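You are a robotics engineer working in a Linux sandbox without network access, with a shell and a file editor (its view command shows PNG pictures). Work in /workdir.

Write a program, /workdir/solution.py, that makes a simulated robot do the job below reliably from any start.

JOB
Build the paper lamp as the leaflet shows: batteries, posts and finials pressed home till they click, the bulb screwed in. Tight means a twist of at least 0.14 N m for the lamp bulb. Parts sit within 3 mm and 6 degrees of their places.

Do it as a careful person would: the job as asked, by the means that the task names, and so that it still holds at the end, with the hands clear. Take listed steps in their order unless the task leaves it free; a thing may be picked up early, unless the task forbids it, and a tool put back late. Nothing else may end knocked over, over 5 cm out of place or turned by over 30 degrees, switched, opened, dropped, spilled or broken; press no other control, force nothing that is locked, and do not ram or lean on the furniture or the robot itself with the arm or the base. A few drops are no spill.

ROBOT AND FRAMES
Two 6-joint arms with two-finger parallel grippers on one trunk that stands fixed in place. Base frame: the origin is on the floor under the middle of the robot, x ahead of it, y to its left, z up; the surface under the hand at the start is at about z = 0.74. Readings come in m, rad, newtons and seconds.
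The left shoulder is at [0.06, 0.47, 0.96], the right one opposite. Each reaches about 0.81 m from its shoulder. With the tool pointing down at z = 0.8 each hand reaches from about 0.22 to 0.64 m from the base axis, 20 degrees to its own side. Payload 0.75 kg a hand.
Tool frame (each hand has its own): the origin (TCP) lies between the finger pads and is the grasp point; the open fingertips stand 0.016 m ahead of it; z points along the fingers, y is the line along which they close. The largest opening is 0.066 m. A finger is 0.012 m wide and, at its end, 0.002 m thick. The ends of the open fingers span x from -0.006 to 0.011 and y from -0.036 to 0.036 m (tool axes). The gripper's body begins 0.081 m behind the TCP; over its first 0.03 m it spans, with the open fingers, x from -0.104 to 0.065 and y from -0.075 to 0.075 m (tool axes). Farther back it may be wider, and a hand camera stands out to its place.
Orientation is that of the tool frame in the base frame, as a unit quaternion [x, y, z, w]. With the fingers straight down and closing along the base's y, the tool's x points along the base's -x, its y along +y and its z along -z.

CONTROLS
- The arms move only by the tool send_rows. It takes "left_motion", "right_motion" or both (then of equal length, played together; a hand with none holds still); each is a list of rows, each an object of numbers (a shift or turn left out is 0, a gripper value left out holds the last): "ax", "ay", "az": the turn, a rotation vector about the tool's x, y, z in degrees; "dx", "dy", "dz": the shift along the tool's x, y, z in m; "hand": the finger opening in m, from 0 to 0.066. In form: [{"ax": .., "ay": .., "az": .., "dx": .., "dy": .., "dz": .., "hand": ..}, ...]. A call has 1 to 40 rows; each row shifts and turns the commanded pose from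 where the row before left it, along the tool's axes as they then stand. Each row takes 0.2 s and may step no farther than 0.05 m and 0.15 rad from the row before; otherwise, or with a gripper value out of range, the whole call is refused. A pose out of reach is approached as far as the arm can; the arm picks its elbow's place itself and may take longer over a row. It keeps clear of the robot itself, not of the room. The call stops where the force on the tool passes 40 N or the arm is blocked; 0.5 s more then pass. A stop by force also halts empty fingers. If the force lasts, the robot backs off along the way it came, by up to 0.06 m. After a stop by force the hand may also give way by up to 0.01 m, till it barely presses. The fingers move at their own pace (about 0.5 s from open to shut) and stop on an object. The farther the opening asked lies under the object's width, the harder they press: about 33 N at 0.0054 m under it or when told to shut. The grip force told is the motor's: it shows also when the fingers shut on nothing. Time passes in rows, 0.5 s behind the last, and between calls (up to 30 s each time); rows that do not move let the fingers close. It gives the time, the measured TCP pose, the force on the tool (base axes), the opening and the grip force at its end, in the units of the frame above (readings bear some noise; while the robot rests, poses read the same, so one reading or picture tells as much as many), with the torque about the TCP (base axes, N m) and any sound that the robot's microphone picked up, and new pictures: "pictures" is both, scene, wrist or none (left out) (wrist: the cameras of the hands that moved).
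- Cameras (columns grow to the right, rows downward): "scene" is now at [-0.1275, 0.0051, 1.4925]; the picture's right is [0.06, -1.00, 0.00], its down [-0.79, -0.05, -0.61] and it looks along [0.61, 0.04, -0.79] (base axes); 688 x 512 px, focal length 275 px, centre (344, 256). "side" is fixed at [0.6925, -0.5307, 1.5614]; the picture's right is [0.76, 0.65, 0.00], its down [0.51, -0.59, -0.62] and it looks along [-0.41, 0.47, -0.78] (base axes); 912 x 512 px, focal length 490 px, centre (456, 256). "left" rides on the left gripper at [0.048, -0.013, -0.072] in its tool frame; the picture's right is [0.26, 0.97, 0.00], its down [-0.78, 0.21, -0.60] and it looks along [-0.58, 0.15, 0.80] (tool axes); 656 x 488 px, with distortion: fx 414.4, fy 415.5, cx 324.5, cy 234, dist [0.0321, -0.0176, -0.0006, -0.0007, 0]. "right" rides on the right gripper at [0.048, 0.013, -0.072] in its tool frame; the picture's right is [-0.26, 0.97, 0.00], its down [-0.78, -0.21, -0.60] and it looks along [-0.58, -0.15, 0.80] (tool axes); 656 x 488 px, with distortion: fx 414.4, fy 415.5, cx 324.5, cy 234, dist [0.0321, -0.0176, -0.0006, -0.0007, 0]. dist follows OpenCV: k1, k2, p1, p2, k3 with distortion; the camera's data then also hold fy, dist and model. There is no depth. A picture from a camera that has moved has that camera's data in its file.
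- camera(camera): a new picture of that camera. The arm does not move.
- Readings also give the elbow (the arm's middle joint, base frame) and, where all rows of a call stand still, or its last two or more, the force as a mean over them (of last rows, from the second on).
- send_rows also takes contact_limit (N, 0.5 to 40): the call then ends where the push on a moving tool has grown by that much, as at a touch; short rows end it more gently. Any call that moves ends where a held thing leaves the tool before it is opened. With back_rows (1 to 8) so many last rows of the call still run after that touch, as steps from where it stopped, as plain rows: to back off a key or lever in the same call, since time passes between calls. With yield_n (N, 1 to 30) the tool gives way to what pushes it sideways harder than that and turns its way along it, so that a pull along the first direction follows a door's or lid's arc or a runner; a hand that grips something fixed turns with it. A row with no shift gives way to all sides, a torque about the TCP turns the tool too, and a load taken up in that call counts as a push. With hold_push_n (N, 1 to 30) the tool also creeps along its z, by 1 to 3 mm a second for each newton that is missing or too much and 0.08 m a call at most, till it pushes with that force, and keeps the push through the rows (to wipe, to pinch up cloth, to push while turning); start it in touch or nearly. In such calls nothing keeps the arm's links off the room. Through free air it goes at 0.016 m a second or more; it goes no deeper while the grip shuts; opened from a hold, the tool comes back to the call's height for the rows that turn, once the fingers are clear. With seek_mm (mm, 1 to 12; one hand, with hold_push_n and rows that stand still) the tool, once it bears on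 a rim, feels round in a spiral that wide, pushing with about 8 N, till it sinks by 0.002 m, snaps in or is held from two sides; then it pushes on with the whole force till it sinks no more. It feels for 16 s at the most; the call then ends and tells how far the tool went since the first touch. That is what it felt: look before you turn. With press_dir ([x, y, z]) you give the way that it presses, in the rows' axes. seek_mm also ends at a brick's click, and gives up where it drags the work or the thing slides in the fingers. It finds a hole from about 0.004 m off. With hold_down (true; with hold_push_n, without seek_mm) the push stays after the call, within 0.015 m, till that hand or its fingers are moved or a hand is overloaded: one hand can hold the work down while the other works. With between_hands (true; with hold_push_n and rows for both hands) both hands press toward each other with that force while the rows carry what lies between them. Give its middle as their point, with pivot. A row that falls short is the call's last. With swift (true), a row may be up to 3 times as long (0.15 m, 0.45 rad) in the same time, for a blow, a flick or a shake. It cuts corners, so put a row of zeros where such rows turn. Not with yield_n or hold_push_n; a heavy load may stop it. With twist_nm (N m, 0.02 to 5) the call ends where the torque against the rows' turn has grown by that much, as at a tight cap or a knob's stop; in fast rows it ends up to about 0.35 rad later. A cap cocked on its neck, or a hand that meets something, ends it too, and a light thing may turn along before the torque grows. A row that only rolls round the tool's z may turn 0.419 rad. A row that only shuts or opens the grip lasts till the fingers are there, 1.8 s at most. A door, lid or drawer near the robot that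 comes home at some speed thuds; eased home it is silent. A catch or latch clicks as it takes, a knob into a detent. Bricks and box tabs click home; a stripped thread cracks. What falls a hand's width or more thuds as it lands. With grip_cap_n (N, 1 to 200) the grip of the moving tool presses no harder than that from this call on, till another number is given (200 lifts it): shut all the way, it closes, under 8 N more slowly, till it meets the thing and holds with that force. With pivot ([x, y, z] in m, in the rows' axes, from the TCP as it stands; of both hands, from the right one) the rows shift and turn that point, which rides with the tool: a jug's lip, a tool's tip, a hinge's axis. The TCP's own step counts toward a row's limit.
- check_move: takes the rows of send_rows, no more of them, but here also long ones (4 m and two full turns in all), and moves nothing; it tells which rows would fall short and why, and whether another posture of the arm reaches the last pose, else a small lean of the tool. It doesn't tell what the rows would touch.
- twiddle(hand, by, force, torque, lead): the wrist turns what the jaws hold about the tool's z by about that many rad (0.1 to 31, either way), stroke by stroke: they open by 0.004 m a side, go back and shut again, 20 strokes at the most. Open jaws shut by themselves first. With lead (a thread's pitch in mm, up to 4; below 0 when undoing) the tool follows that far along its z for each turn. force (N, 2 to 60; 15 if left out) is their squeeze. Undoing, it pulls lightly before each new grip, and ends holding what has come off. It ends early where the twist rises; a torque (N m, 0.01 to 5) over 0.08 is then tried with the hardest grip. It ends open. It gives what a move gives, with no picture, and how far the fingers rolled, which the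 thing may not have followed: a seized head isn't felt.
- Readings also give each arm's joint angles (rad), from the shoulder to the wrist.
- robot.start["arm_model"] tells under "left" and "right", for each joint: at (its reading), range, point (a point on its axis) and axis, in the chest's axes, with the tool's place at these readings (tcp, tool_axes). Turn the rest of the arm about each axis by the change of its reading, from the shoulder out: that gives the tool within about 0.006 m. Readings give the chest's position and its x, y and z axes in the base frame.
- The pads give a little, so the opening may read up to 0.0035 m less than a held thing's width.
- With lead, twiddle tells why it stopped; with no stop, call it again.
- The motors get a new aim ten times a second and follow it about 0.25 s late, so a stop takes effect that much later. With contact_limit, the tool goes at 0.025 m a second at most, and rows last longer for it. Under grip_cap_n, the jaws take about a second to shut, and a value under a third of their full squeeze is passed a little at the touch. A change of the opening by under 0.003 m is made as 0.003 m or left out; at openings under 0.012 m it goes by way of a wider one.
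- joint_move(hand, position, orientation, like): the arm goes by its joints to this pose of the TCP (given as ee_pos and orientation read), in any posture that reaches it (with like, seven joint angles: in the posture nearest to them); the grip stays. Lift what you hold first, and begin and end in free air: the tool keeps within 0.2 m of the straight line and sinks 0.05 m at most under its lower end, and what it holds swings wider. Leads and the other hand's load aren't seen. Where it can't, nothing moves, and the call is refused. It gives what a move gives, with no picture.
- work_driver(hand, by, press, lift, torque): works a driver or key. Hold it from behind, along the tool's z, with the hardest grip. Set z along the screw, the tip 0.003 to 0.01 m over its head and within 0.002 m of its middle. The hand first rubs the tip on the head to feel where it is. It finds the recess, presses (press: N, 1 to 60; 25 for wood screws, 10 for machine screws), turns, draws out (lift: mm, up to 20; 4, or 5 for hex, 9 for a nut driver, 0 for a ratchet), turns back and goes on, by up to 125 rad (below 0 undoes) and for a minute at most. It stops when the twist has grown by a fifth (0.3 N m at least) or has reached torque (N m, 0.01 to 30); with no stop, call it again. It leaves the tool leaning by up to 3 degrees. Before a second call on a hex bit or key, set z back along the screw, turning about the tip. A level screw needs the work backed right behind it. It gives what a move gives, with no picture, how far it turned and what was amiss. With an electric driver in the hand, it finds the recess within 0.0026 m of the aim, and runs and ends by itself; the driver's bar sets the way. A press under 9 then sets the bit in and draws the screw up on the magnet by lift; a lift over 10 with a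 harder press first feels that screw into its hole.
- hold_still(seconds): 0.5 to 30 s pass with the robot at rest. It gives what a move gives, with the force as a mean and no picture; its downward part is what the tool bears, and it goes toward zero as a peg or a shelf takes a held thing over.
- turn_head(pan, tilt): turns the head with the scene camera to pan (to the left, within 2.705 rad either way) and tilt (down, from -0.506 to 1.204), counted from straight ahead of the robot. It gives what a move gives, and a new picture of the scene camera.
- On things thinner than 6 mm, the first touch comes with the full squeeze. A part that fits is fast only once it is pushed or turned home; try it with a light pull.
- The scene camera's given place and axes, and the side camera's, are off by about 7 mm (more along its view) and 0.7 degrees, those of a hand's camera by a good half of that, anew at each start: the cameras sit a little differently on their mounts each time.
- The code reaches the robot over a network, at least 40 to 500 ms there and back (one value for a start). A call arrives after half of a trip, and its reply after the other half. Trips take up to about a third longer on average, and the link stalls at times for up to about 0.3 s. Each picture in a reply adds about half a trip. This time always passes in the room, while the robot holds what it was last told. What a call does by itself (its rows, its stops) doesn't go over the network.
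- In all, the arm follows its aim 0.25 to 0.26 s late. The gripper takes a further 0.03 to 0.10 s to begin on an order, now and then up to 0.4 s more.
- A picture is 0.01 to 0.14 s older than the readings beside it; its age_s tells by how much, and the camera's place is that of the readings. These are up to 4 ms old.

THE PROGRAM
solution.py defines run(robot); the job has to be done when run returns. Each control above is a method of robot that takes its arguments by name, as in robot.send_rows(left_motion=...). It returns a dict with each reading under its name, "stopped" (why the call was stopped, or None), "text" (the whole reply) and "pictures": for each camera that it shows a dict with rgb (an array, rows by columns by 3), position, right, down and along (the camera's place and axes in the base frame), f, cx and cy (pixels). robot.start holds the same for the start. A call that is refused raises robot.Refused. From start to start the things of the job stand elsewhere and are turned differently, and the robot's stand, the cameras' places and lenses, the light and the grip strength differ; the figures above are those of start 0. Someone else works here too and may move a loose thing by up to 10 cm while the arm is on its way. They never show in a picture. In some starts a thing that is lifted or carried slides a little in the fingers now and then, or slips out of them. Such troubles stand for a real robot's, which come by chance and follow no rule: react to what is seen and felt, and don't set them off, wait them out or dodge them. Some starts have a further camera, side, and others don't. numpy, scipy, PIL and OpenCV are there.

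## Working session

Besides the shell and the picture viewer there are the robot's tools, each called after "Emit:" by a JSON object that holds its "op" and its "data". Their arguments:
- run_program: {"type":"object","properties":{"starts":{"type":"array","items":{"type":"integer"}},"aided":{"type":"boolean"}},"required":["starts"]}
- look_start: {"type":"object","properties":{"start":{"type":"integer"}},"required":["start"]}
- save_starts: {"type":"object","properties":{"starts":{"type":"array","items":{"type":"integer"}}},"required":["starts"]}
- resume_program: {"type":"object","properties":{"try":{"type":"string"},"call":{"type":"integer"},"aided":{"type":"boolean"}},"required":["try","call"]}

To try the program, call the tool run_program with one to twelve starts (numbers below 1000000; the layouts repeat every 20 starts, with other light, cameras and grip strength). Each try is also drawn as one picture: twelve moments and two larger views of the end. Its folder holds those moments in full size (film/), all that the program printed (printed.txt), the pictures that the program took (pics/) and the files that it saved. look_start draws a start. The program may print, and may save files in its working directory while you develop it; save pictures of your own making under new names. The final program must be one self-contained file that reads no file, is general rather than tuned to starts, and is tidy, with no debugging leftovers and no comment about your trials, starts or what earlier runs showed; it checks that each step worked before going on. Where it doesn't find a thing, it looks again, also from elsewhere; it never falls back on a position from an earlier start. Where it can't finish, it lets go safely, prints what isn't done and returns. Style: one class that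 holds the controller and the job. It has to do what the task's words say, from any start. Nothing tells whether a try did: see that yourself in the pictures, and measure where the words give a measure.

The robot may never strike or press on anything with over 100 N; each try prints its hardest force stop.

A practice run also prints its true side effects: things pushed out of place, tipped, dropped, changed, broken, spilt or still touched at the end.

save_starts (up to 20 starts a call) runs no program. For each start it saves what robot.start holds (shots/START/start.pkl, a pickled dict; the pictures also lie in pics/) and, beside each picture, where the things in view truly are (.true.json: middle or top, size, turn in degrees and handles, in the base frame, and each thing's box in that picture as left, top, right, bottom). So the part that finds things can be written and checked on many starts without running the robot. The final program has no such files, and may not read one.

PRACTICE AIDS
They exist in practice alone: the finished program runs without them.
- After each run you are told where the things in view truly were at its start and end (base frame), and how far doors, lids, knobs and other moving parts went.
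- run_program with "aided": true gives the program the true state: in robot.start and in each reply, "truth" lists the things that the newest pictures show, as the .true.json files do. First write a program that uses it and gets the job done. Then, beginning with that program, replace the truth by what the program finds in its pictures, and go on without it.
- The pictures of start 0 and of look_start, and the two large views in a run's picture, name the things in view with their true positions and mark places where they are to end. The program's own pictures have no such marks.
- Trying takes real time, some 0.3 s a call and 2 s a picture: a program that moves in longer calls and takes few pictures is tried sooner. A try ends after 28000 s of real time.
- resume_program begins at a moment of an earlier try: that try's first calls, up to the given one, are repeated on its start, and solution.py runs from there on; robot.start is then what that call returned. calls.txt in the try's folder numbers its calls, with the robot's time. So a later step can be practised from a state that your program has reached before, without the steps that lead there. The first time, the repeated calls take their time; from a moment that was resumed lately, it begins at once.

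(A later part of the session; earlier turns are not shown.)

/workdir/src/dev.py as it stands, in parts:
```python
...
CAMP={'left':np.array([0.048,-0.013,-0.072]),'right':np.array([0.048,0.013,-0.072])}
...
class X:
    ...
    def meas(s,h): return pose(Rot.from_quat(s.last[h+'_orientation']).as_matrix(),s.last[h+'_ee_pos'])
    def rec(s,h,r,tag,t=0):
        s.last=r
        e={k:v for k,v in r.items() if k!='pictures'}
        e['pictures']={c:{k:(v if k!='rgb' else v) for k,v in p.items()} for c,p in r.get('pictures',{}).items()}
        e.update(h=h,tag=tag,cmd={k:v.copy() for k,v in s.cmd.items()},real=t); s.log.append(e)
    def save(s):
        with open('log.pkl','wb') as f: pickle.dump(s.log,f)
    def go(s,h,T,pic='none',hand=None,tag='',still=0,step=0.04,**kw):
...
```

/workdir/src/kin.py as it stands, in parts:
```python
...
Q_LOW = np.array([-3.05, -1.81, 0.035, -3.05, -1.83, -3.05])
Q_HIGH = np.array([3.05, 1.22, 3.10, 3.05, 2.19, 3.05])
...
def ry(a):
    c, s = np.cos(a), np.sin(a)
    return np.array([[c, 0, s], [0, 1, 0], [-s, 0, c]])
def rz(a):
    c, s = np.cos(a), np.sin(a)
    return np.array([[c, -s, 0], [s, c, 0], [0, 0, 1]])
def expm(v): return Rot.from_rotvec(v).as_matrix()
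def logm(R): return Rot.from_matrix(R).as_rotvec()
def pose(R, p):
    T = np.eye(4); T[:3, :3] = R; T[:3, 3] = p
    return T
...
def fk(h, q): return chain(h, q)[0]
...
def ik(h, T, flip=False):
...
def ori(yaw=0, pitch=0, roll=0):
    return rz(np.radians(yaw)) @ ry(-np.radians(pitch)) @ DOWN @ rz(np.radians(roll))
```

View /workdir/v/a.png

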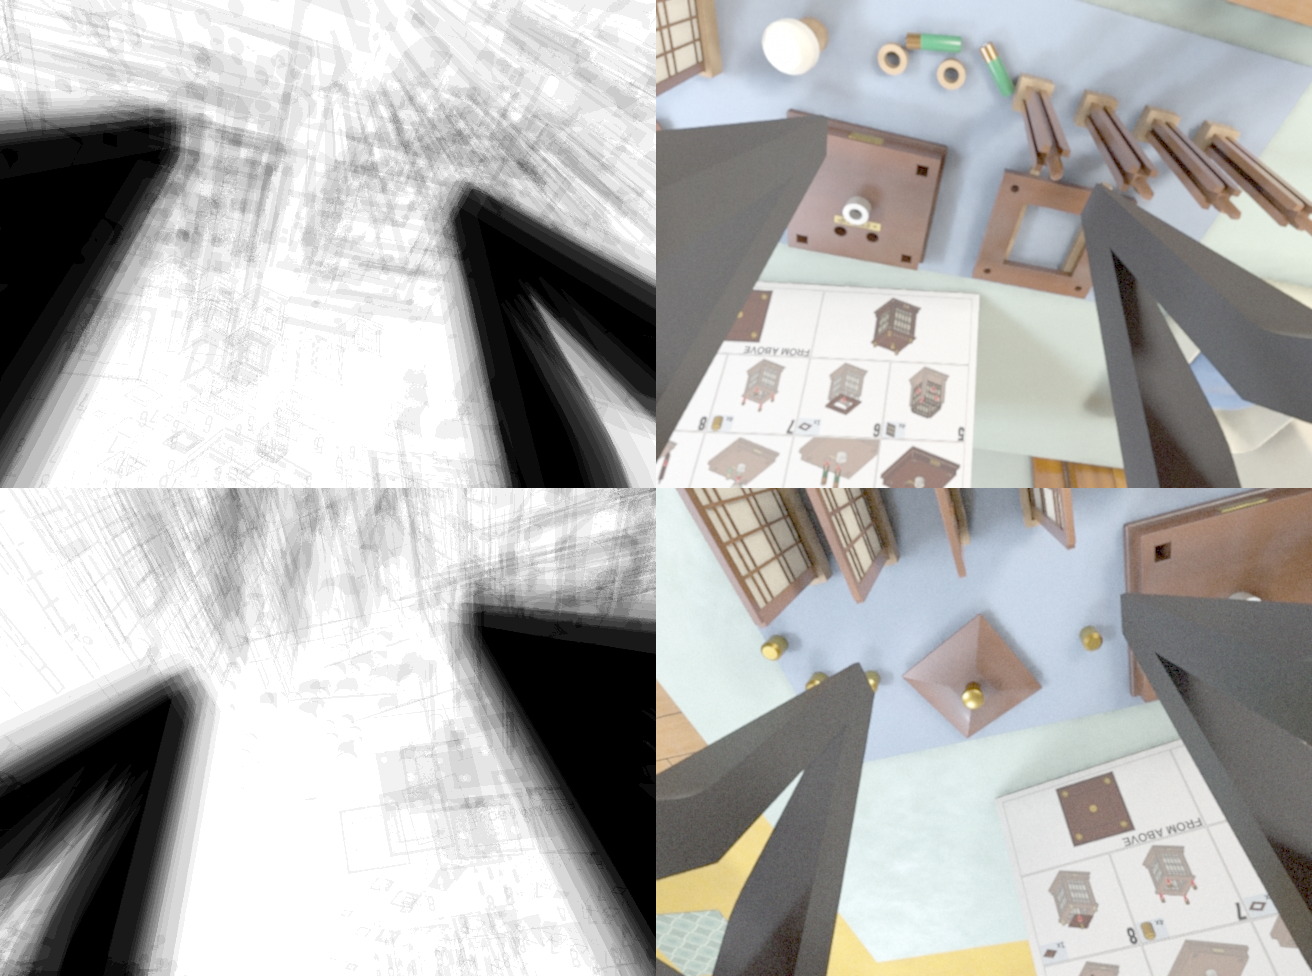

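```bash
cd /workdir; cat >> src/dev.py <<'E'
import sys
def quiet():
    sys.stdout=open('dev.txt','w',buffering=1)
CAMR={'left':expm(np.radians([-31.18,-24.0,72.4])),'right':expm(np.radians([-25.70,-33.42,100.85]))}
def jgo(s,h,T,pic='none',hand=None,tag='',still=0,**kw):
    q1=ik(h,T)
    if q1 is None or q1[2]<0.45 or (q1<Q_LOW+.05).any() or (q1>Q_HIGH-.05).any():
        print('unreachable',tag,q1); return None
    q0=ik(h,s.cmd[h])
    for n in range(1,41):
        Ts=[fk(h,q0+(q1-q0)*i/n) for i in range(n+1)]
        D=[np.linalg.inv(a)@b for a,b in zip(Ts,Ts[1:])]
        if all(np.linalg.norm(d[:3,3])<0.045 and np.linalg.norm(logm(d[:3,:3]))<0.14 for d in D): break
    rows=[dict(zip(('dx','dy','dz','ax','ay','az'),map(float,np.r_[d[:3,3],np.degrees(logm(d[:3,:3]))]))) for d in D]
    if hand is not None: rows[0]['hand']=hand
    t=time.time()
    r=s.r.send_rows(**{h+'_motion':rows+[{}]*still},pictures=pic,**kw)
    s.cmd[h]=T.copy(); s.rec(h,r,tag,time.time()-t); M=s.meas(h)
    print(tag,h,'clock',r['clock'],'err mm',((M[:3,3]-T[:3,3])*1000).round(1),'rot',np.degrees(logm(M[:3,:3]@T[:3,:3].T)).round(2),'F',r[h+'_force'],r['stopped'])
    return r
X.jgo=jgo
def camview(h,target,dist,az,el,roll=0):
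    a=rz(np.radians(az))@ry(np.radians(el))@np.array([1.,0,0])
    right=rz(np.radians(az))@np.array([0,1.,0]); down=np.cross(a,right)
    C=np.array([right,down,a]).T@rz(np.radians(roll))
    R=C@CAMR[h].T
    return pose(R,np.array(target)-dist*a-R@CAMP[h])
def snap(s,h,tag=''):
    r=s.r.camera(camera=h); s.rec(h,r,tag)
X.snap=snap
E
cat > src/exp2.py <<'E'
def run(robot):
    quiet()
    x=X(robot)
    for h,sg in (('left',1),('right',-1)):
        x.jgo(h,pose(ori(-sg*20,10),[0.35,sg*0.3,1.1]))
    for w in (0.066,0.04,0.02,0.0):
        x.go('right',pose(ori(0,10),[0.55,-0.33,0.98]),hand=w,still=3,pic='wrist',tag='finger')
        x.go('left',pose(ori(-20,10),[0.50,0.1,1.02]),hand=w,still=3,pic='wrist',tag='finger')
    x.jgo('right',pose(ori(20,10),[0.35,-0.3,1.1]),hand=0.066)
    P=np.array([0.36,0.14,1.05])
    x.jgo('right',camview('right',P+[0,0,0.06],0.27,85,5))
    for roll,w in ((0,.066),(45,.066),(90,.066),(135,.066),(90,0.),(0,0.),(-45,0.),(-90,0.),(-90,0.066)):
        x.jgo('left',pose(ori(-40,0,roll),P),hand=w,still=3); x.snap('right','grip')
    x.jgo('right',camview('right',P+[0,0,0.0],0.17,85,5))
    for roll,w in ((-50,0.02),(-5,0.02),(40,0.02),(40,0.0),(85,0.066)):
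        x.jgo('left',pose(ori(-40,0,roll),P),hand=w,still=3); x.snap('right','grip')
    for h,sg in (('left',1),('right',-1)):
        x.jgo(h,pose(ori(-sg*20,10),[0.3,sg*0.35,1.1]),hand=0.066)
    B=np.array([0.49,0,0.785])
    for h,sg in (('right',-1),('left',1)):
        for d,az,el,roll in ((0.30,45,75,0),(0.24,20,60,0),(0.24,70,55,0),(0.26,100,60,0),(0.2,0,70,0),(0.19,50,45,0),(0.22,-20,60,0),(0.25,45,85,0)):
            T=camview(h,B,d,-sg*az,el,roll)
            if T[2,3]<0.85: T[2,3]=0.85
            x.jgo(h,T,pic='wrist',tag='base',still=2)
        x.jgo(h,pose(ori(-sg*30,0),[0.38,0,1.05]))
        for tg,d,az,el in (([0.335,0,0.76],0.3,0,88),([0.335,0,0.76],0.22,10,75)):
            x.jgo(h,camview(h,tg,d,-sg*az,el),pic='wrist',tag='rings',still=2)
        x.jgo(h,pose(ori(-sg*30,0),[0.38,0,1.05]))
        tg=[0.335,sg*0.21,0.87]
        for d,az,el in ((0.2,0,85),(0.2,0,55),(0.22,50,55),(0.22,-50,55),(0.26,0,35)):
            x.jgo(h,camview(h,tg,d,-sg*az,el),pic='wrist',tag='rack',still=2)
        tg=[0.49,sg*0.21,0.77]
        for d,az,el in ((0.33,0,80),(0.3,60,60)):
            x.jgo(h,camview(h,tg,d,-sg*az,el),pic='wrist',tag='far',still=2)
        x.jgo(h,pose(ori(-sg*20,10),[0.3,sg*0.35,1.1]))
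    x.save()
E
cat src/kin.py src/dev.py src/exp2.py > solution.py
cat > /tmp/t.py <<'E'
exec(open('solution.py').read())
class R:
    start=pickle.load(open('shots/0/start.pkl','rb'))
    def send_rows(s,**k): return s.start
    def camera(s,**k): return s.start
def jgo(s,h,T,tag='',**k):
    q=ik(h,T); print(tag,h,T[:3,3].round(3),T[:3,2].round(2),None if q is None else q.round(2))
X.jgo=jgo; X.go=jgo; X.save=lambda s:0; quiet=lambda:0
run(R())
E
python3 /tmp/t.py | grep -v "^finger"
```

```text
 left [0.35 0.3  1.1 ] [ 0.16 -0.06 -0.98] [ 0.55 -0.19  1.65 -0.03  1.5   0.2 ]
 right [ 0.35 -0.3   1.1 ] [ 0.16  0.06 -0.98] [ 0.55 -0.19  1.65 -0.03  1.5   0.2 ]
 right [ 0.35 -0.3   1.1 ] [ 0.16  0.06 -0.98] [ 0.55 -0.19  1.65 -0.03  1.5   0.2 ]
 right [ 0.344 -0.041  1.123] [ 0.07  0.74 -0.66] [ 0.8   0.1   1.46  0.61  0.96 -1.14]
 left [0.36 0.14 1.05] [ 0.  0. -1.] [ 0.83  0.3   1.2  -0.    1.64  0.13]
 left [0.36 0.14 1.05] [ 0.  0. -1.] [ 0.83  0.3   1.2  -0.    1.64 -0.65]
 left [0.36 0.14 1.05] [ 0.  0. -1.] [ 0.83  0.3   1.2  -0.    1.64 -1.44]
 left [0.36 0.14 1.05] [ 0.  0. -1.] [ 0.83  0.3   1.2  -0.    1.64 -2.22]
 left [0.36 0.14 1.05] [ 0.  0. -1.] [ 0.83  0.3   1.2  -0.    1.64 -1.44]
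 left [0.36 0.14 1.05] [ 0.  0. -1.] [ 0.83  0.3   1.2  -0.    1.64  0.13]
 left [0.36 0.14 1.05] [ 0.  0. -1.] [ 0.83  0.3   1.2  -0.    1.64  0.92]
 left [0.36 0.14 1.05] [ 0.  0. -1.] [ 0.83  0.3   1.2  -0.    1.64  1.71]
 left [0.36 0.14 1.05] [ 0.  0. -1.] [ 0.83  0.3   1.2  -0.    1.64  1.71]
 right [0.353 0.058 1.054] [ 0.07  0.74 -0.66] [ 0.93  0.4   1.26  0.57  0.81 -1.06]
 left [0.36 0.14 1.05] [ 0.  0. -1.] [ 0.83  0.3   1.2  -0.    1.64  1.01]
 left [0.36 0.14 1.05] [ 0.  0. -1.] [ 0.83  0.3   1.2  -0.    1.64  0.22]
 left [0.36 0.14 1.05] [ 0.  0. -1.] [ 0.83  0.3   1.2  -0.    1.64 -0.56]
 left [0.36 0.14 1.05] [ 0.  0. -1.] [ 0.83  0.3   1.2  -0.    1.64 -0.56]
 left [0.36 0.14 1.05] [ 0.  0. -1.] [ 0.83  0.3   1.2  -0.    1.64 -1.35]
 left [0.3  0.35 1.1 ] [ 0.16 -0.06 -0.98] [ 0.48 -0.41  1.85 -0.02  1.52  0.13]
 right [ 0.3  -0.35  1.1 ] [ 0.16  0.06 -0.98] [ 0.48 -0.41  1.85 -0.02  1.52  0.13]
base right [ 0.449 -0.041  0.99 ] [-0.26 -0.26 -0.93] None
base right [ 0.416 -0.027  0.916] [-0.11 -0.04 -0.99] None
base right [ 0.459 -0.085  0.908] [-0.01 -0.03 -1.  ] [ 0.77  0.82  0.79 -0.01  1.55 -0.71]
base right [ 0.506 -0.088  0.933] [ 0.02 -0.11 -0.99] None
base right [ 0.449 -0.     0.89 ] [-0.29 -0.   -0.96] None
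base right [ 0.442 -0.057  0.855] [ 0.09  0.11 -0.99] [ 0.82  0.74  1.13  0.01  1.13 -0.31]
base right [0.425 0.023 0.898] [-0.11  0.04 -0.99] None
base right [ 0.478 -0.012  0.947] [-0.37 -0.37 -0.85] None
 right [0.38 0.   1.05] [ 0.  0. -1.] None
rings right [ 0.324 -0.     0.972] [-0.57 -0.   -0.82] None
rings right [ 0.298 -0.007  0.887] [-0.36 -0.06 -0.93] [0.99 0.89 0.79 0.28 1.73 0.57]
 right [0.38 0.   1.05] [ 0.  0. -1.] None
rack right [ 0.322 -0.21   0.982] [-0.53 -0.   -0.85] [0.62 0.35 1.46 0.32 1.79 0.35]
rack right [ 0.268 -0.21   0.96 ] [-0.03 -0.   -1.  ] [ 0.88 -0.02  1.93  0.02  1.25  0.61]
rack right [ 0.285 -0.27   0.977] [-0.02 -0.02 -1.  ] [ 0.73 -0.13  2.   -0.    1.3  -0.4 ]
rack right [ 0.284 -0.15   0.977] [-0.02  0.02 -1.  ] [0.95 0.13 1.69 0.03 1.32 1.55]
rack right [ 0.192 -0.21   0.966] [ 0.31 -0.   -0.95] [ 1.31 -0.23  2.18 -0.34  1.13  1.19]
far right [ 0.445 -0.21   1.008] [-0.45 -0.   -0.89] [0.5  0.73 0.7  0.25 2.11 0.33]
far right [ 0.436 -0.304  0.953] [-0.06 -0.1  -0.99] [ 0.45  0.28  1.56 -0.07  1.39 -0.85]
 right [ 0.3  -0.35  1.1 ] [ 0.16  0.06 -0.98] [ 0.48 -0.41  1.85 -0.02  1.52  0.13]
base left [0.449 0.041 0.99 ] [-0.26  0.26 -0.93] None
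base left [0.416 0.027 0.916] [-0.11  0.04 -0.99] None
base left [0.459 0.085 0.908] [-0.01  0.03 -1.  ] [ 0.77  0.82  0.79 -0.01  1.55 -0.71]
base left [0.506 0.088 0.933] [ 0.02  0.11 -0.99] None
base left [0.449 0.    0.89 ] [-0.29  0.   -0.96] None
base left [0.442 0.057 0.855] [ 0.09 -0.11 -0.99] [ 0.82  0.74  1.13  0.01  1.13 -0.31]
base left [ 0.425 -0.023  0.898] [-0.11 -0.04 -0.99] None
base left [0.478 0.012 0.947] [-0.37  0.37 -0.85] None
 left [0.38 0.   1.05] [ 0.  0. -1.] None
rings left [0.324 0.    0.972] [-0.57  0.   -0.82] None
rings left [0.298 0.007 0.887] [-0.36  0.06 -0.93] [0.99 0.89 0.79 0.28 1.73 0.57]
 left [0.38 0.   1.05] [ 0.  0. -1.] None
rack left [0.322 0.21  0.982] [-0.52  0.   -0.85] [0.62 0.34 1.46 0.32 1.79 0.35]
rack left [0.268 0.21  0.96 ] [-0.03  0.   -1.  ] [ 0.88 -0.02  1.93  0.02  1.25  0.62]
rack left [0.285 0.27  0.977] [-0.02  0.02 -1.  ] [ 0.73 -0.13  2.   -0.    1.3  -0.4 ]
rack left [0.284 0.15  0.977] [-0.02 -0.02 -1.  ] [0.95 0.13 1.69 0.03 1.32 1.55]
rack left [0.192 0.21  0.966] [ 0.31  0.   -0.95] [ 1.31 -0.23  2.18 -0.34  1.13  1.19]
far left [0.445 0.21  1.008] [-0.45  0.   -0.89] [0.5  0.73 0.71 0.25 2.11 0.33]
far left [0.436 0.304 0.953] [-0.06  0.1  -0.99] [ 0.45  0.28  1.56 -0.07  1.39 -0.84]
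 left [0.3  0.35 1.1 ] [ 0.16 -0.06 -0.98] [ 0.48 -0.41  1.85 -0.02  1.52  0.13]
```

```bash
cd /workdir; python3 - <<'E'
s=open('src/exp2.py').read()
s=s.replace("P+[0,0,0.0],0.17,85,5","P+[0,0,0.02],0.205,85,5")
s=s.replace("((0.30,45,75,0),(0.24,20,60,0),(0.24,70,55,0),(0.26,100,60,0),(0.2,0,70,0),(0.19,50,45,0),(0.22,-20,60,0),(0.25,45,85,0))",
"((0.30,45,58,0),(0.24,20,48,0),(0.24,70,55,0),(0.26,100,50,0),(0.22,0,45,0),(0.2,50,45,0),(0.25,-15,42,0),(0.24,45,60,0))")
s=s.replace("[0.38,0,1.05]","[0.38,sg*0.08,1.05]").replace("([0.335,0,0.76],0.3,0,88),([0.335,0,0.76],0.22,10,75)","([0.335,0,0.76],0.3,20,70),([0.335,0,0.76],0.24,10,70)")
open('src/exp2.py','w').write(s)
E
cat src/kin.py src/dev.py src/exp2.py > solution.py; python3 /tmp/t.py | grep -E "^(base|rings) r"
```

```text
base right [ 0.409 -0.082  0.964] [-0.06 -0.06 -1.  ] [ 0.84  0.7   0.84  0.    1.69 -0.21]
base right [ 0.392 -0.036  0.896] [ 0.09  0.03 -1.  ] [ 0.94  0.69  1.08 -0.05  1.3   0.34]
base right [ 0.459 -0.085  0.908] [-0.01 -0.03 -1.  ] [ 0.77  0.82  0.79 -0.01  1.55 -0.71]
base right [ 0.51  -0.112  0.915] [-0.01  0.06 -1.  ] [ 0.65  0.88  0.65  0.05  1.58 -1.35]
base right [ 0.394 -0.     0.877] [ 0.14 -0.   -0.99] [ 0.99  0.84  0.87 -0.12  1.35  0.76]
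base right [ 0.438 -0.063  0.862] [ 0.09  0.11 -0.99] [ 0.82  0.71  1.17  0.01  1.12 -0.32]
base right [0.371 0.032 0.891] [ 0.19 -0.05 -0.98] [ 1.08  0.96  0.6  -0.19  1.54  1.08]
base right [ 0.434 -0.056  0.916] [-0.08 -0.08 -0.99] [ 0.83  0.99  0.44  0.01  1.82 -0.21]
rings right [ 0.264 -0.026  0.959] [-0.27 -0.1  -0.96] [1.06 0.66 0.95 0.19 1.75 0.47]
rings right [ 0.281 -0.01   0.902] [-0.28 -0.05 -0.96] [1.04 0.75 0.96 0.22 1.61 0.59]
```

Emit:
{"op": "run_program", "data": {"starts": [0,5]}}

```text
start 0: the program ran to its end; ended at 185 s after 81 calls; force stops 0; side effects: none; picture: runs/005_start0/film.png
truly, at the start (base frame, m): paper panel middle [0.33, -0.148, 0.816], turned 0.0 degrees; paper panel middle [0.33, -0.208, 0.816], turned 0.0 degrees; paper panel middle [0.33, -0.268, 0.816], turned 0.0 degrees; paper panel middle [0.33, -0.328, 0.816], turned 0.0 degrees; top frame middle [0.49, 0.22, 0.767], turned -90.0 degrees; lamp roof middle [0.5, -0.19, 0.771], turned -90.0 degrees; lamp battery middle [0.3, 0.079, 0.756], turned -19.0 degrees; lamp battery middle [0.344, -0.008, 0.756], turned -82.0 degrees; lamp bulb middle [0.352, -0.09, 0.765], turned 142.0 degrees; corner post middle [0.335, 0.15, 0.837], turned -90.0 degrees; brass finial middle [0.443, -0.284, 0.759], turned 18.0 degrees; corner post middle [0.335, 0.215, 0.837], turned -90.0 degrees; brass finial middle [0.578, -0.193, 0.759], turned 75.0 degrees; corner post middle [0.335, 0.28, 0.837], turned -90.0 degrees; brass finial middle [0.411, -0.154, 0.759], turned -73.0 degrees; corner post middle [0.335, 0.345, 0.837], turned -90.0 degrees
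truly, at the end (base frame, m): paper panel middle [0.33, -0.148, 0.816], turned 0.0 degrees; paper panel middle [0.33, -0.208, 0.816], turned 0.0 degrees; paper panel middle [0.33, -0.268, 0.816], turned 0.0 degrees; paper panel middle [0.33, -0.328, 0.816], turned 0.0 degrees; top frame middle [0.49, 0.22, 0.767], turned -90.0 degrees; lamp roof middle [0.5, -0.19, 0.771], turned -90.0 degrees; lamp battery middle [0.3, 0.079, 0.756], turned -19.0 degrees; lamp battery middle [0.344, -0.008, 0.756], turned -82.0 degrees; lamp bulb middle [0.352, -0.09, 0.765], turned 142.0 degrees; corner post middle [0.335, 0.15, 0.837], turned -90.0 degrees; brass finial middle [0.443, -0.284, 0.759], turned 18.0 degrees; corner post middle [0.335, 0.215, 0.837], turned -90.0 degrees; brass finial middle [0.578, -0.193, 0.759], turned 75.0 degrees; corner post middle [0.335, 0.28, 0.837], turned -90.0 degrees; brass finial middle [0.411, -0.154, 0.759], turned -73.0 degrees; corner post middle [0.335, 0.345, 0.837], turned -90.0 degrees

start 5: the program ran to its end; ended at 190 s after 81 calls; force stops 0; side effects: none; picture: runs/005_start5/film.png
truly, at the start (base frame, m): paper panel middle [0.33, -0.148, 0.816], turned 0.0 degrees; paper panel middle [0.33, -0.208, 0.816], turned 0.0 degrees; paper panel middle [0.33, -0.268, 0.816], turned 0.0 degrees; paper panel middle [0.33, -0.328, 0.816], turned 0.0 degrees; top frame middle [0.49, 0.22, 0.767], turned -90.0 degrees; lamp roof middle [0.514, -0.232, 0.771], turned 25.0 degrees; lamp battery middle [0.312, 0.049, 0.756], turned 10.0 degrees; lamp battery middle [0.321, 0.111, 0.756], turned -48.0 degrees; lamp bulb middle [0.335, -0.06, 0.784], turned -90.0 degrees; corner post middle [0.335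, 0.15, 0.837], turned -90.0 degrees; brass finial middle [0.497, -0.116, 0.759], turned -91.0 degrees; corner post middle [0.335, 0.215, 0.837], turned -90.0 degrees; brass finial middle [0.479, -0.378, 0.759], turned -119.0 degrees; corner post middle [0.335, 0.28, 0.837], turned -90.0 degrees; brass finial middle [0.49, -0.329, 0.759], turned -22.0 degrees; corner post middle [0.335, 0.345, 0.837], turned -90.0 degrees
truly, at the end (base frame, m): paper panel middle [0.33, -0.148, 0.816], turned 0.0 degrees; paper panel middle [0.33, -0.208, 0.816], turned 0.0 degrees; paper panel middle [0.33, -0.268, 0.816], turned 0.0 degrees; paper panel middle [0.33, -0.328, 0.816], turned 0.0 degrees; top frame middle [0.49, 0.22, 0.767], turned -90.0 degrees; lamp roof middle [0.514, -0.232, 0.771], turned 25.0 degrees; lamp battery middle [0.312, 0.049, 0.756], turned 10.0 degrees; lamp battery middle [0.321, 0.111, 0.756], turned -48.0 degrees; lamp bulb middle [0.335, -0.06, 0.784], turned -90.0 degrees; corner post middle [0.335, 0.15, 0.837], turned -90.0 degrees; brass finial middle [0.497, -0.116, 0.759], turned -91.0 degrees; corner post middle [0.335, 0.215, 0.837], turned -90.0 degrees; brass finial middle [0.479, -0.378, 0.759], turned -119.0 degrees; corner post middle [0.335, 0.28, 0.837], turned -90.0 degrees; brass finial middle [0.49, -0.329, 0.759], turned -22.0 degrees; corner post middle [0.335, 0.345, 0.837], turned -90.0 degrees
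```

```bash
cd /workdir; df -h /workdir | tail -1; grep -c . runs/005_start0/dev.txt; grep -E "unreach" runs/005_start0/dev.txt; cat > tools/logtile.py <<'E'
import sys,pickle,cv2,numpy as np
# logtile.py run tag cols scale [idx...]
L=pickle.load(open(f'runs/{sys.argv[1]}/log.pkl','rb'))
ims=[]
for i,e in enumerate(L):
    if e['tag'] in sys.argv[2].split(',') and (len(sys.argv)<6 or str(i) in sys.argv[5:]):
        for c,p in e['pictures'].items():
            im=p['rgb'][::-1,::-1,::-1].copy(); im=(255*(im/255.)**0.7).astype('u1'); s=float(sys.argv[4])
            im=cv2.resize(im,None,fx=s,fy=s,interpolation=cv2.INTER_AREA if s<1 else cv2.INTER_CUBIC); cv2.putText(im,f'{i} {c}',(5,18),0,0.6,(0,255,255),2); ims.append(im)
cols=int(sys.argv[3])
while len(ims)%cols: ims.append(np.zeros_like(ims[0]))
cv2.imwrite('v/a.png',np.vstack([np.hstack(ims[i:i+cols]) for i in range(0,len(ims),cols)]))
E
python3 tools/logtile.py 005_start0 grip 4 0.7
```

```text
/dev/vda        252G  1.7G   80G   3% /
69
unreachable base [ 0.8337  0.9924  0.4442  0.0057  1.8213 -0.2106]
unreachable base [ 0.8337  0.9922  0.4446  0.0056  1.821  -0.21  ]
```

View /workdir/v/a.png

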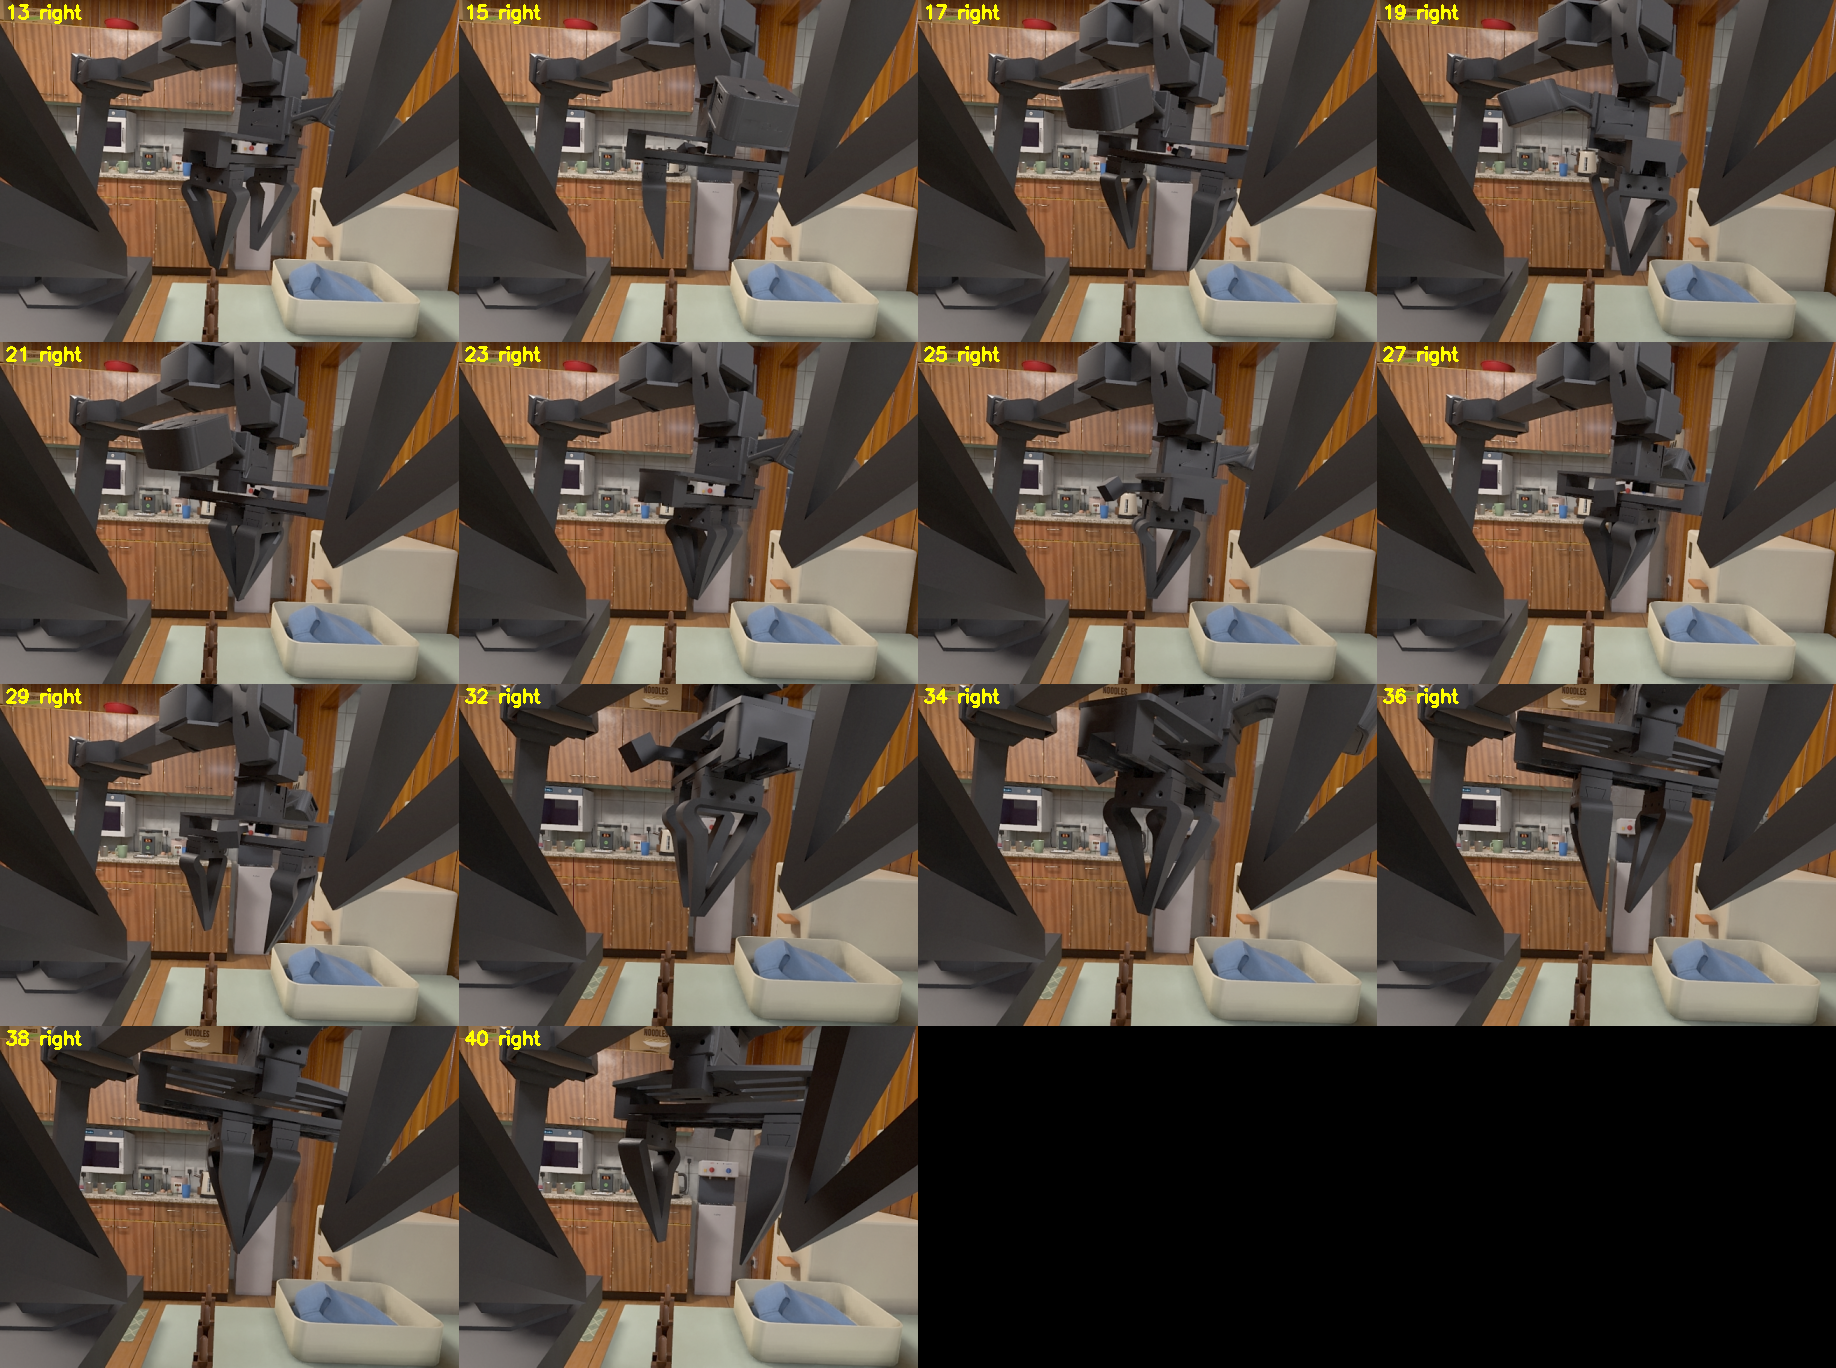

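```bash
cd /workdir; python3 tools/logtile.py 005_start0 finger 4 0.7; cp v/a.png v/b.png; python3 tools/logtile.py 005_start0 base,rings,rack,far 6 0.48
```

```text
(no output)
```

View /workdir/v/b.png

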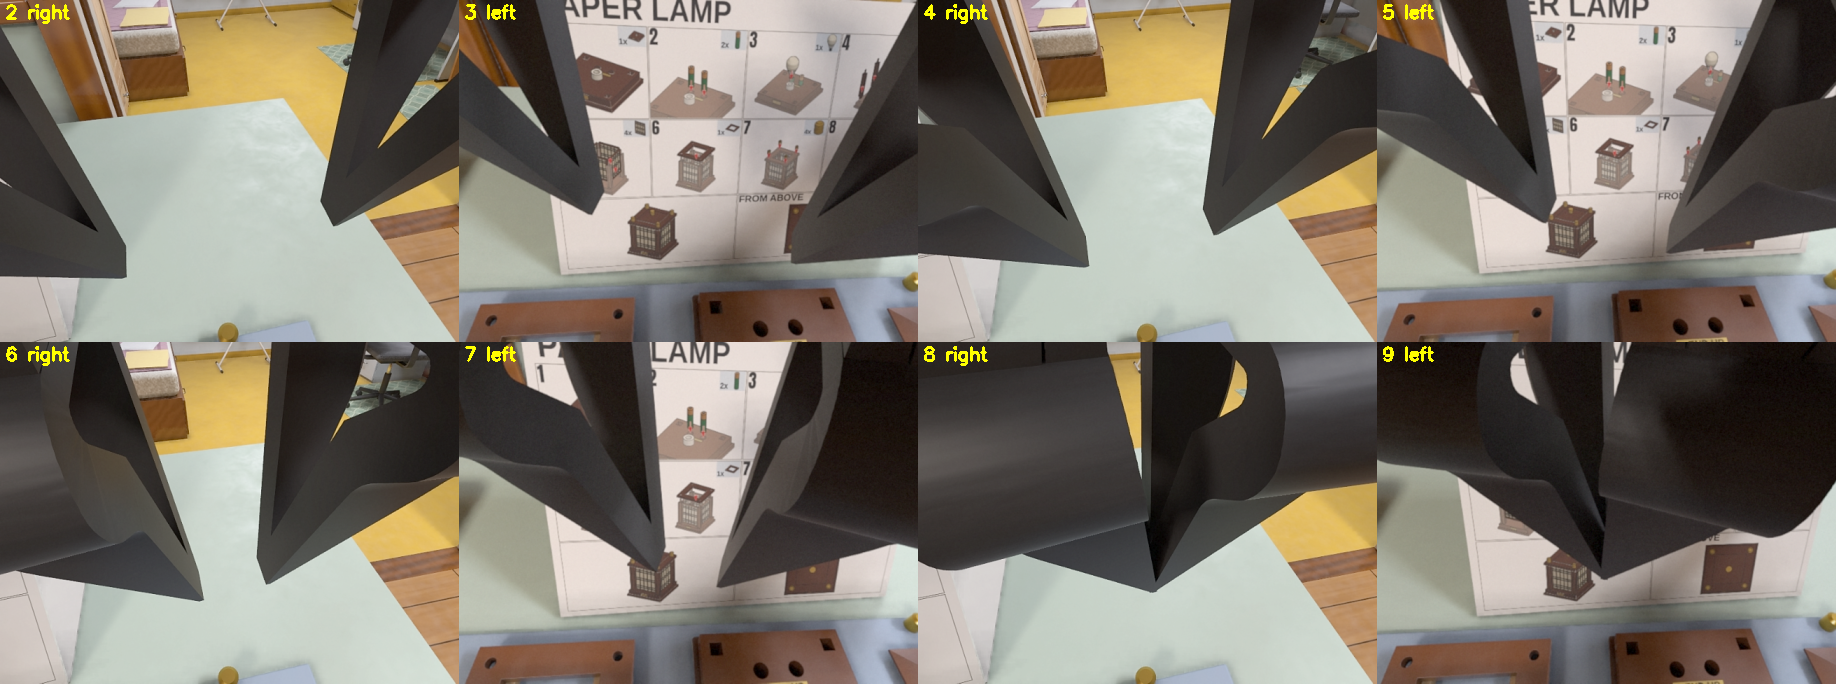

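View /workdir/v/a.png

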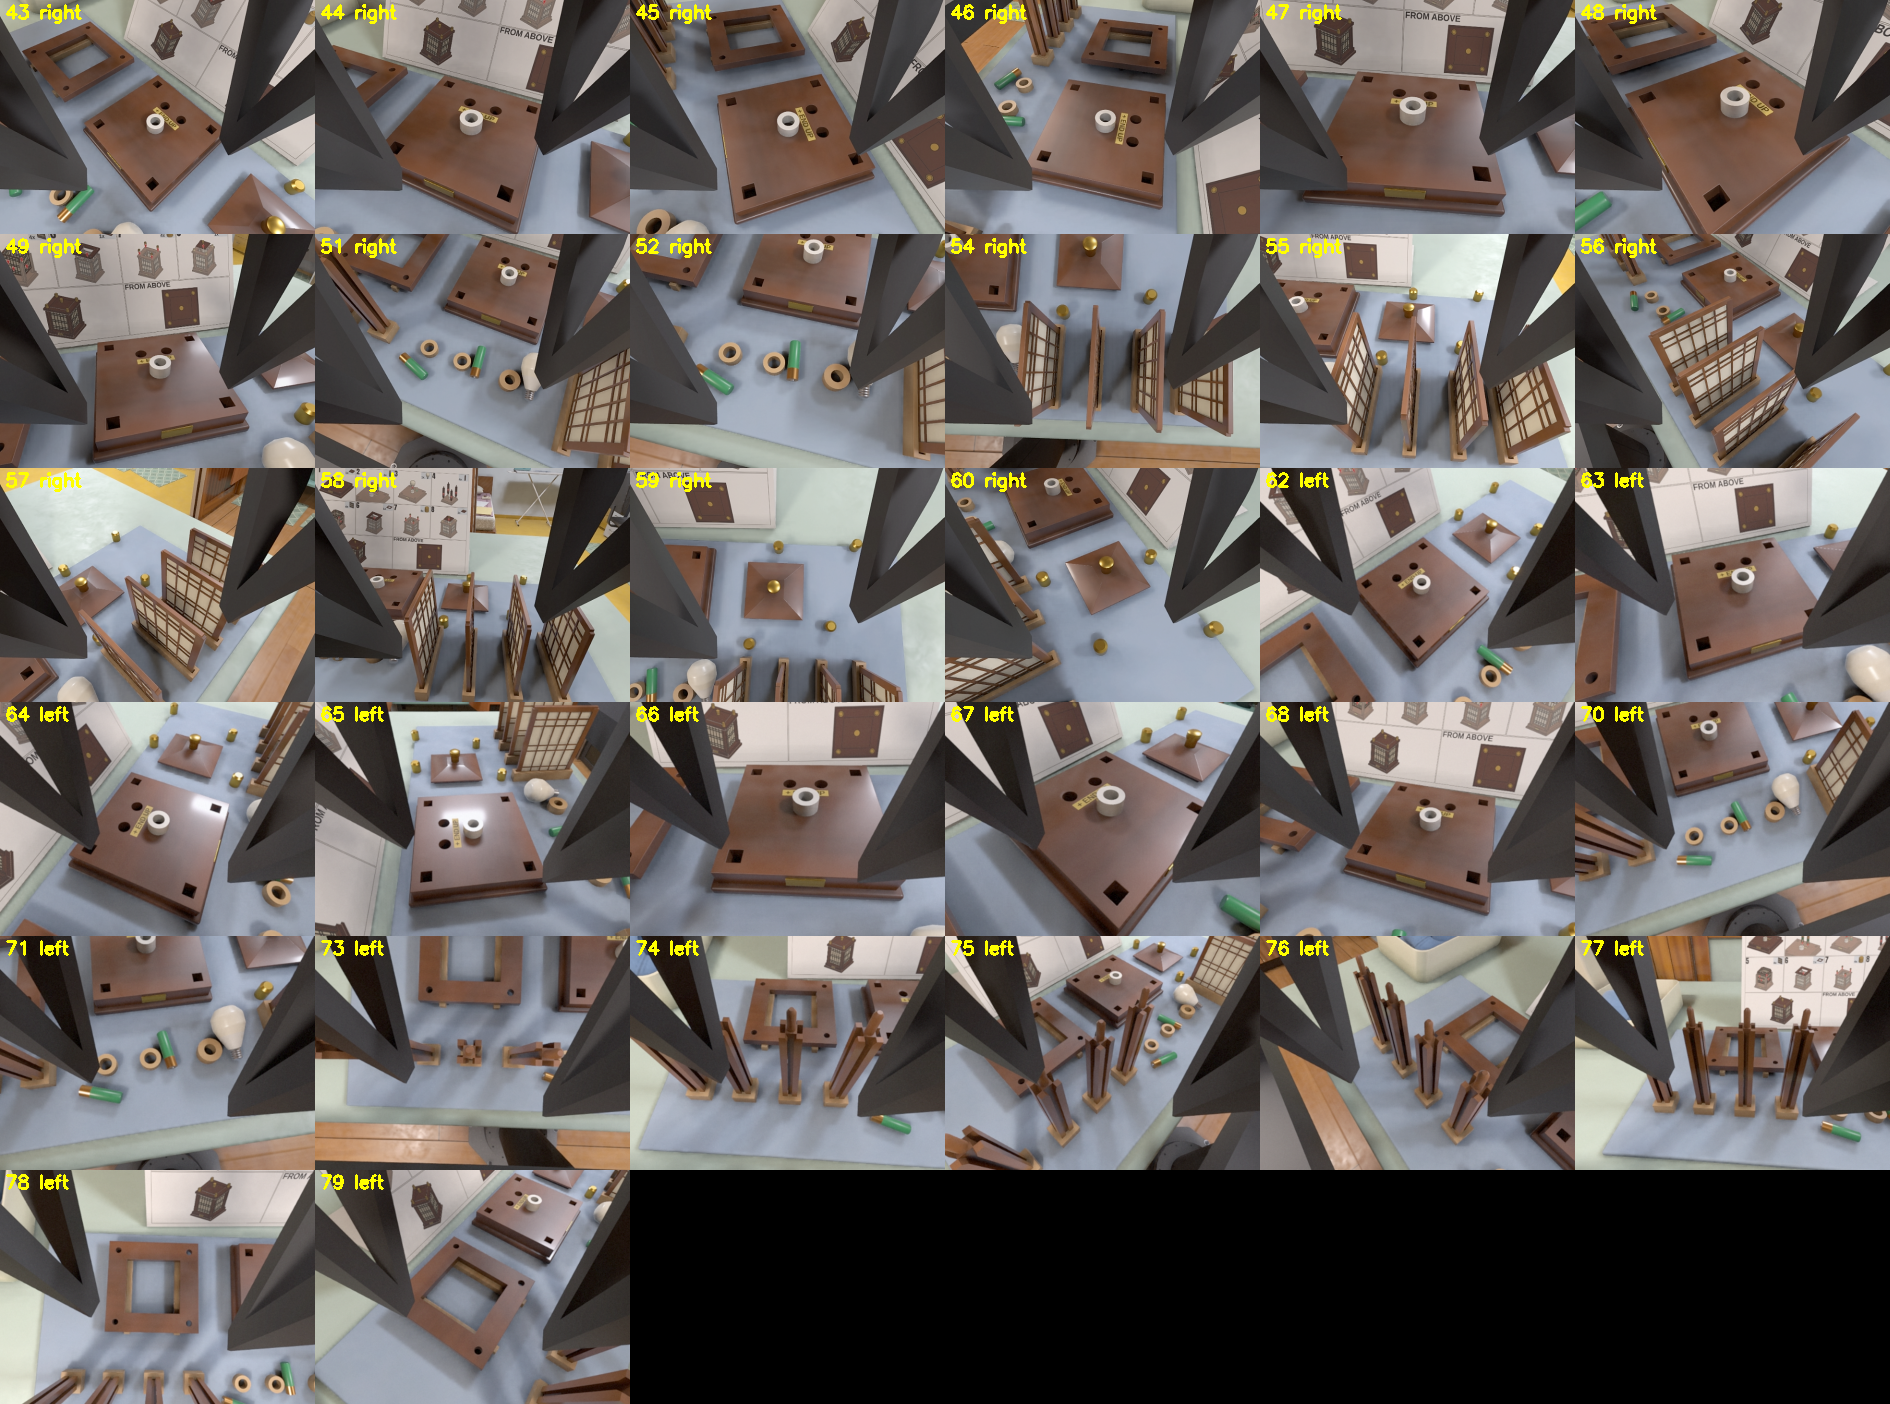

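```bash
cd /workdir; cat > tools/zoom.py <<'E'
import sys,pickle,cv2,numpy as np
# zoom.py run cols size  idx:cx:cy:half ...   (coords in the picture turned by 180 deg)
L=pickle.load(open(f'runs/{sys.argv[1]}/log.pkl','rb')); S=int(sys.argv[3]); ims=[]
for a in sys.argv[4:]:
    i,cx,cy,r=map(int,a.split(':')); p=list(L[i]['pictures'].values())[0]
    im=p['rgb'][::-1,::-1,::-1].copy(); im=(255*(im/255.)**0.7).astype('u1')
    M=np.array([[2*r/S,0,cx-r],[0,2*r/S,cy-r]])
    im=cv2.warpAffine(im,M,(S,S),flags=cv2.INTER_CUBIC|cv2.WARP_INVERSE_MAP); cv2.putText(im,a,(5,18),0,0.6,(0,255,255),2); ims.append(im)
cols=int(sys.argv[2])
while len(ims)%cols: ims.append(np.zeros_like(ims[0]))
cv2.imwrite('v/a.png',np.vstack([np.hstack(ims[i:i+cols]) for i in range(0,len(ims),cols)]))
E
python3 tools/zoom.py 005_start0 3 600 75:380:200:110 77:340:250:130 56:260:290:130 54:340:270:150 65:280:290:160 67:330:300:190
```

```text
(no output)
```

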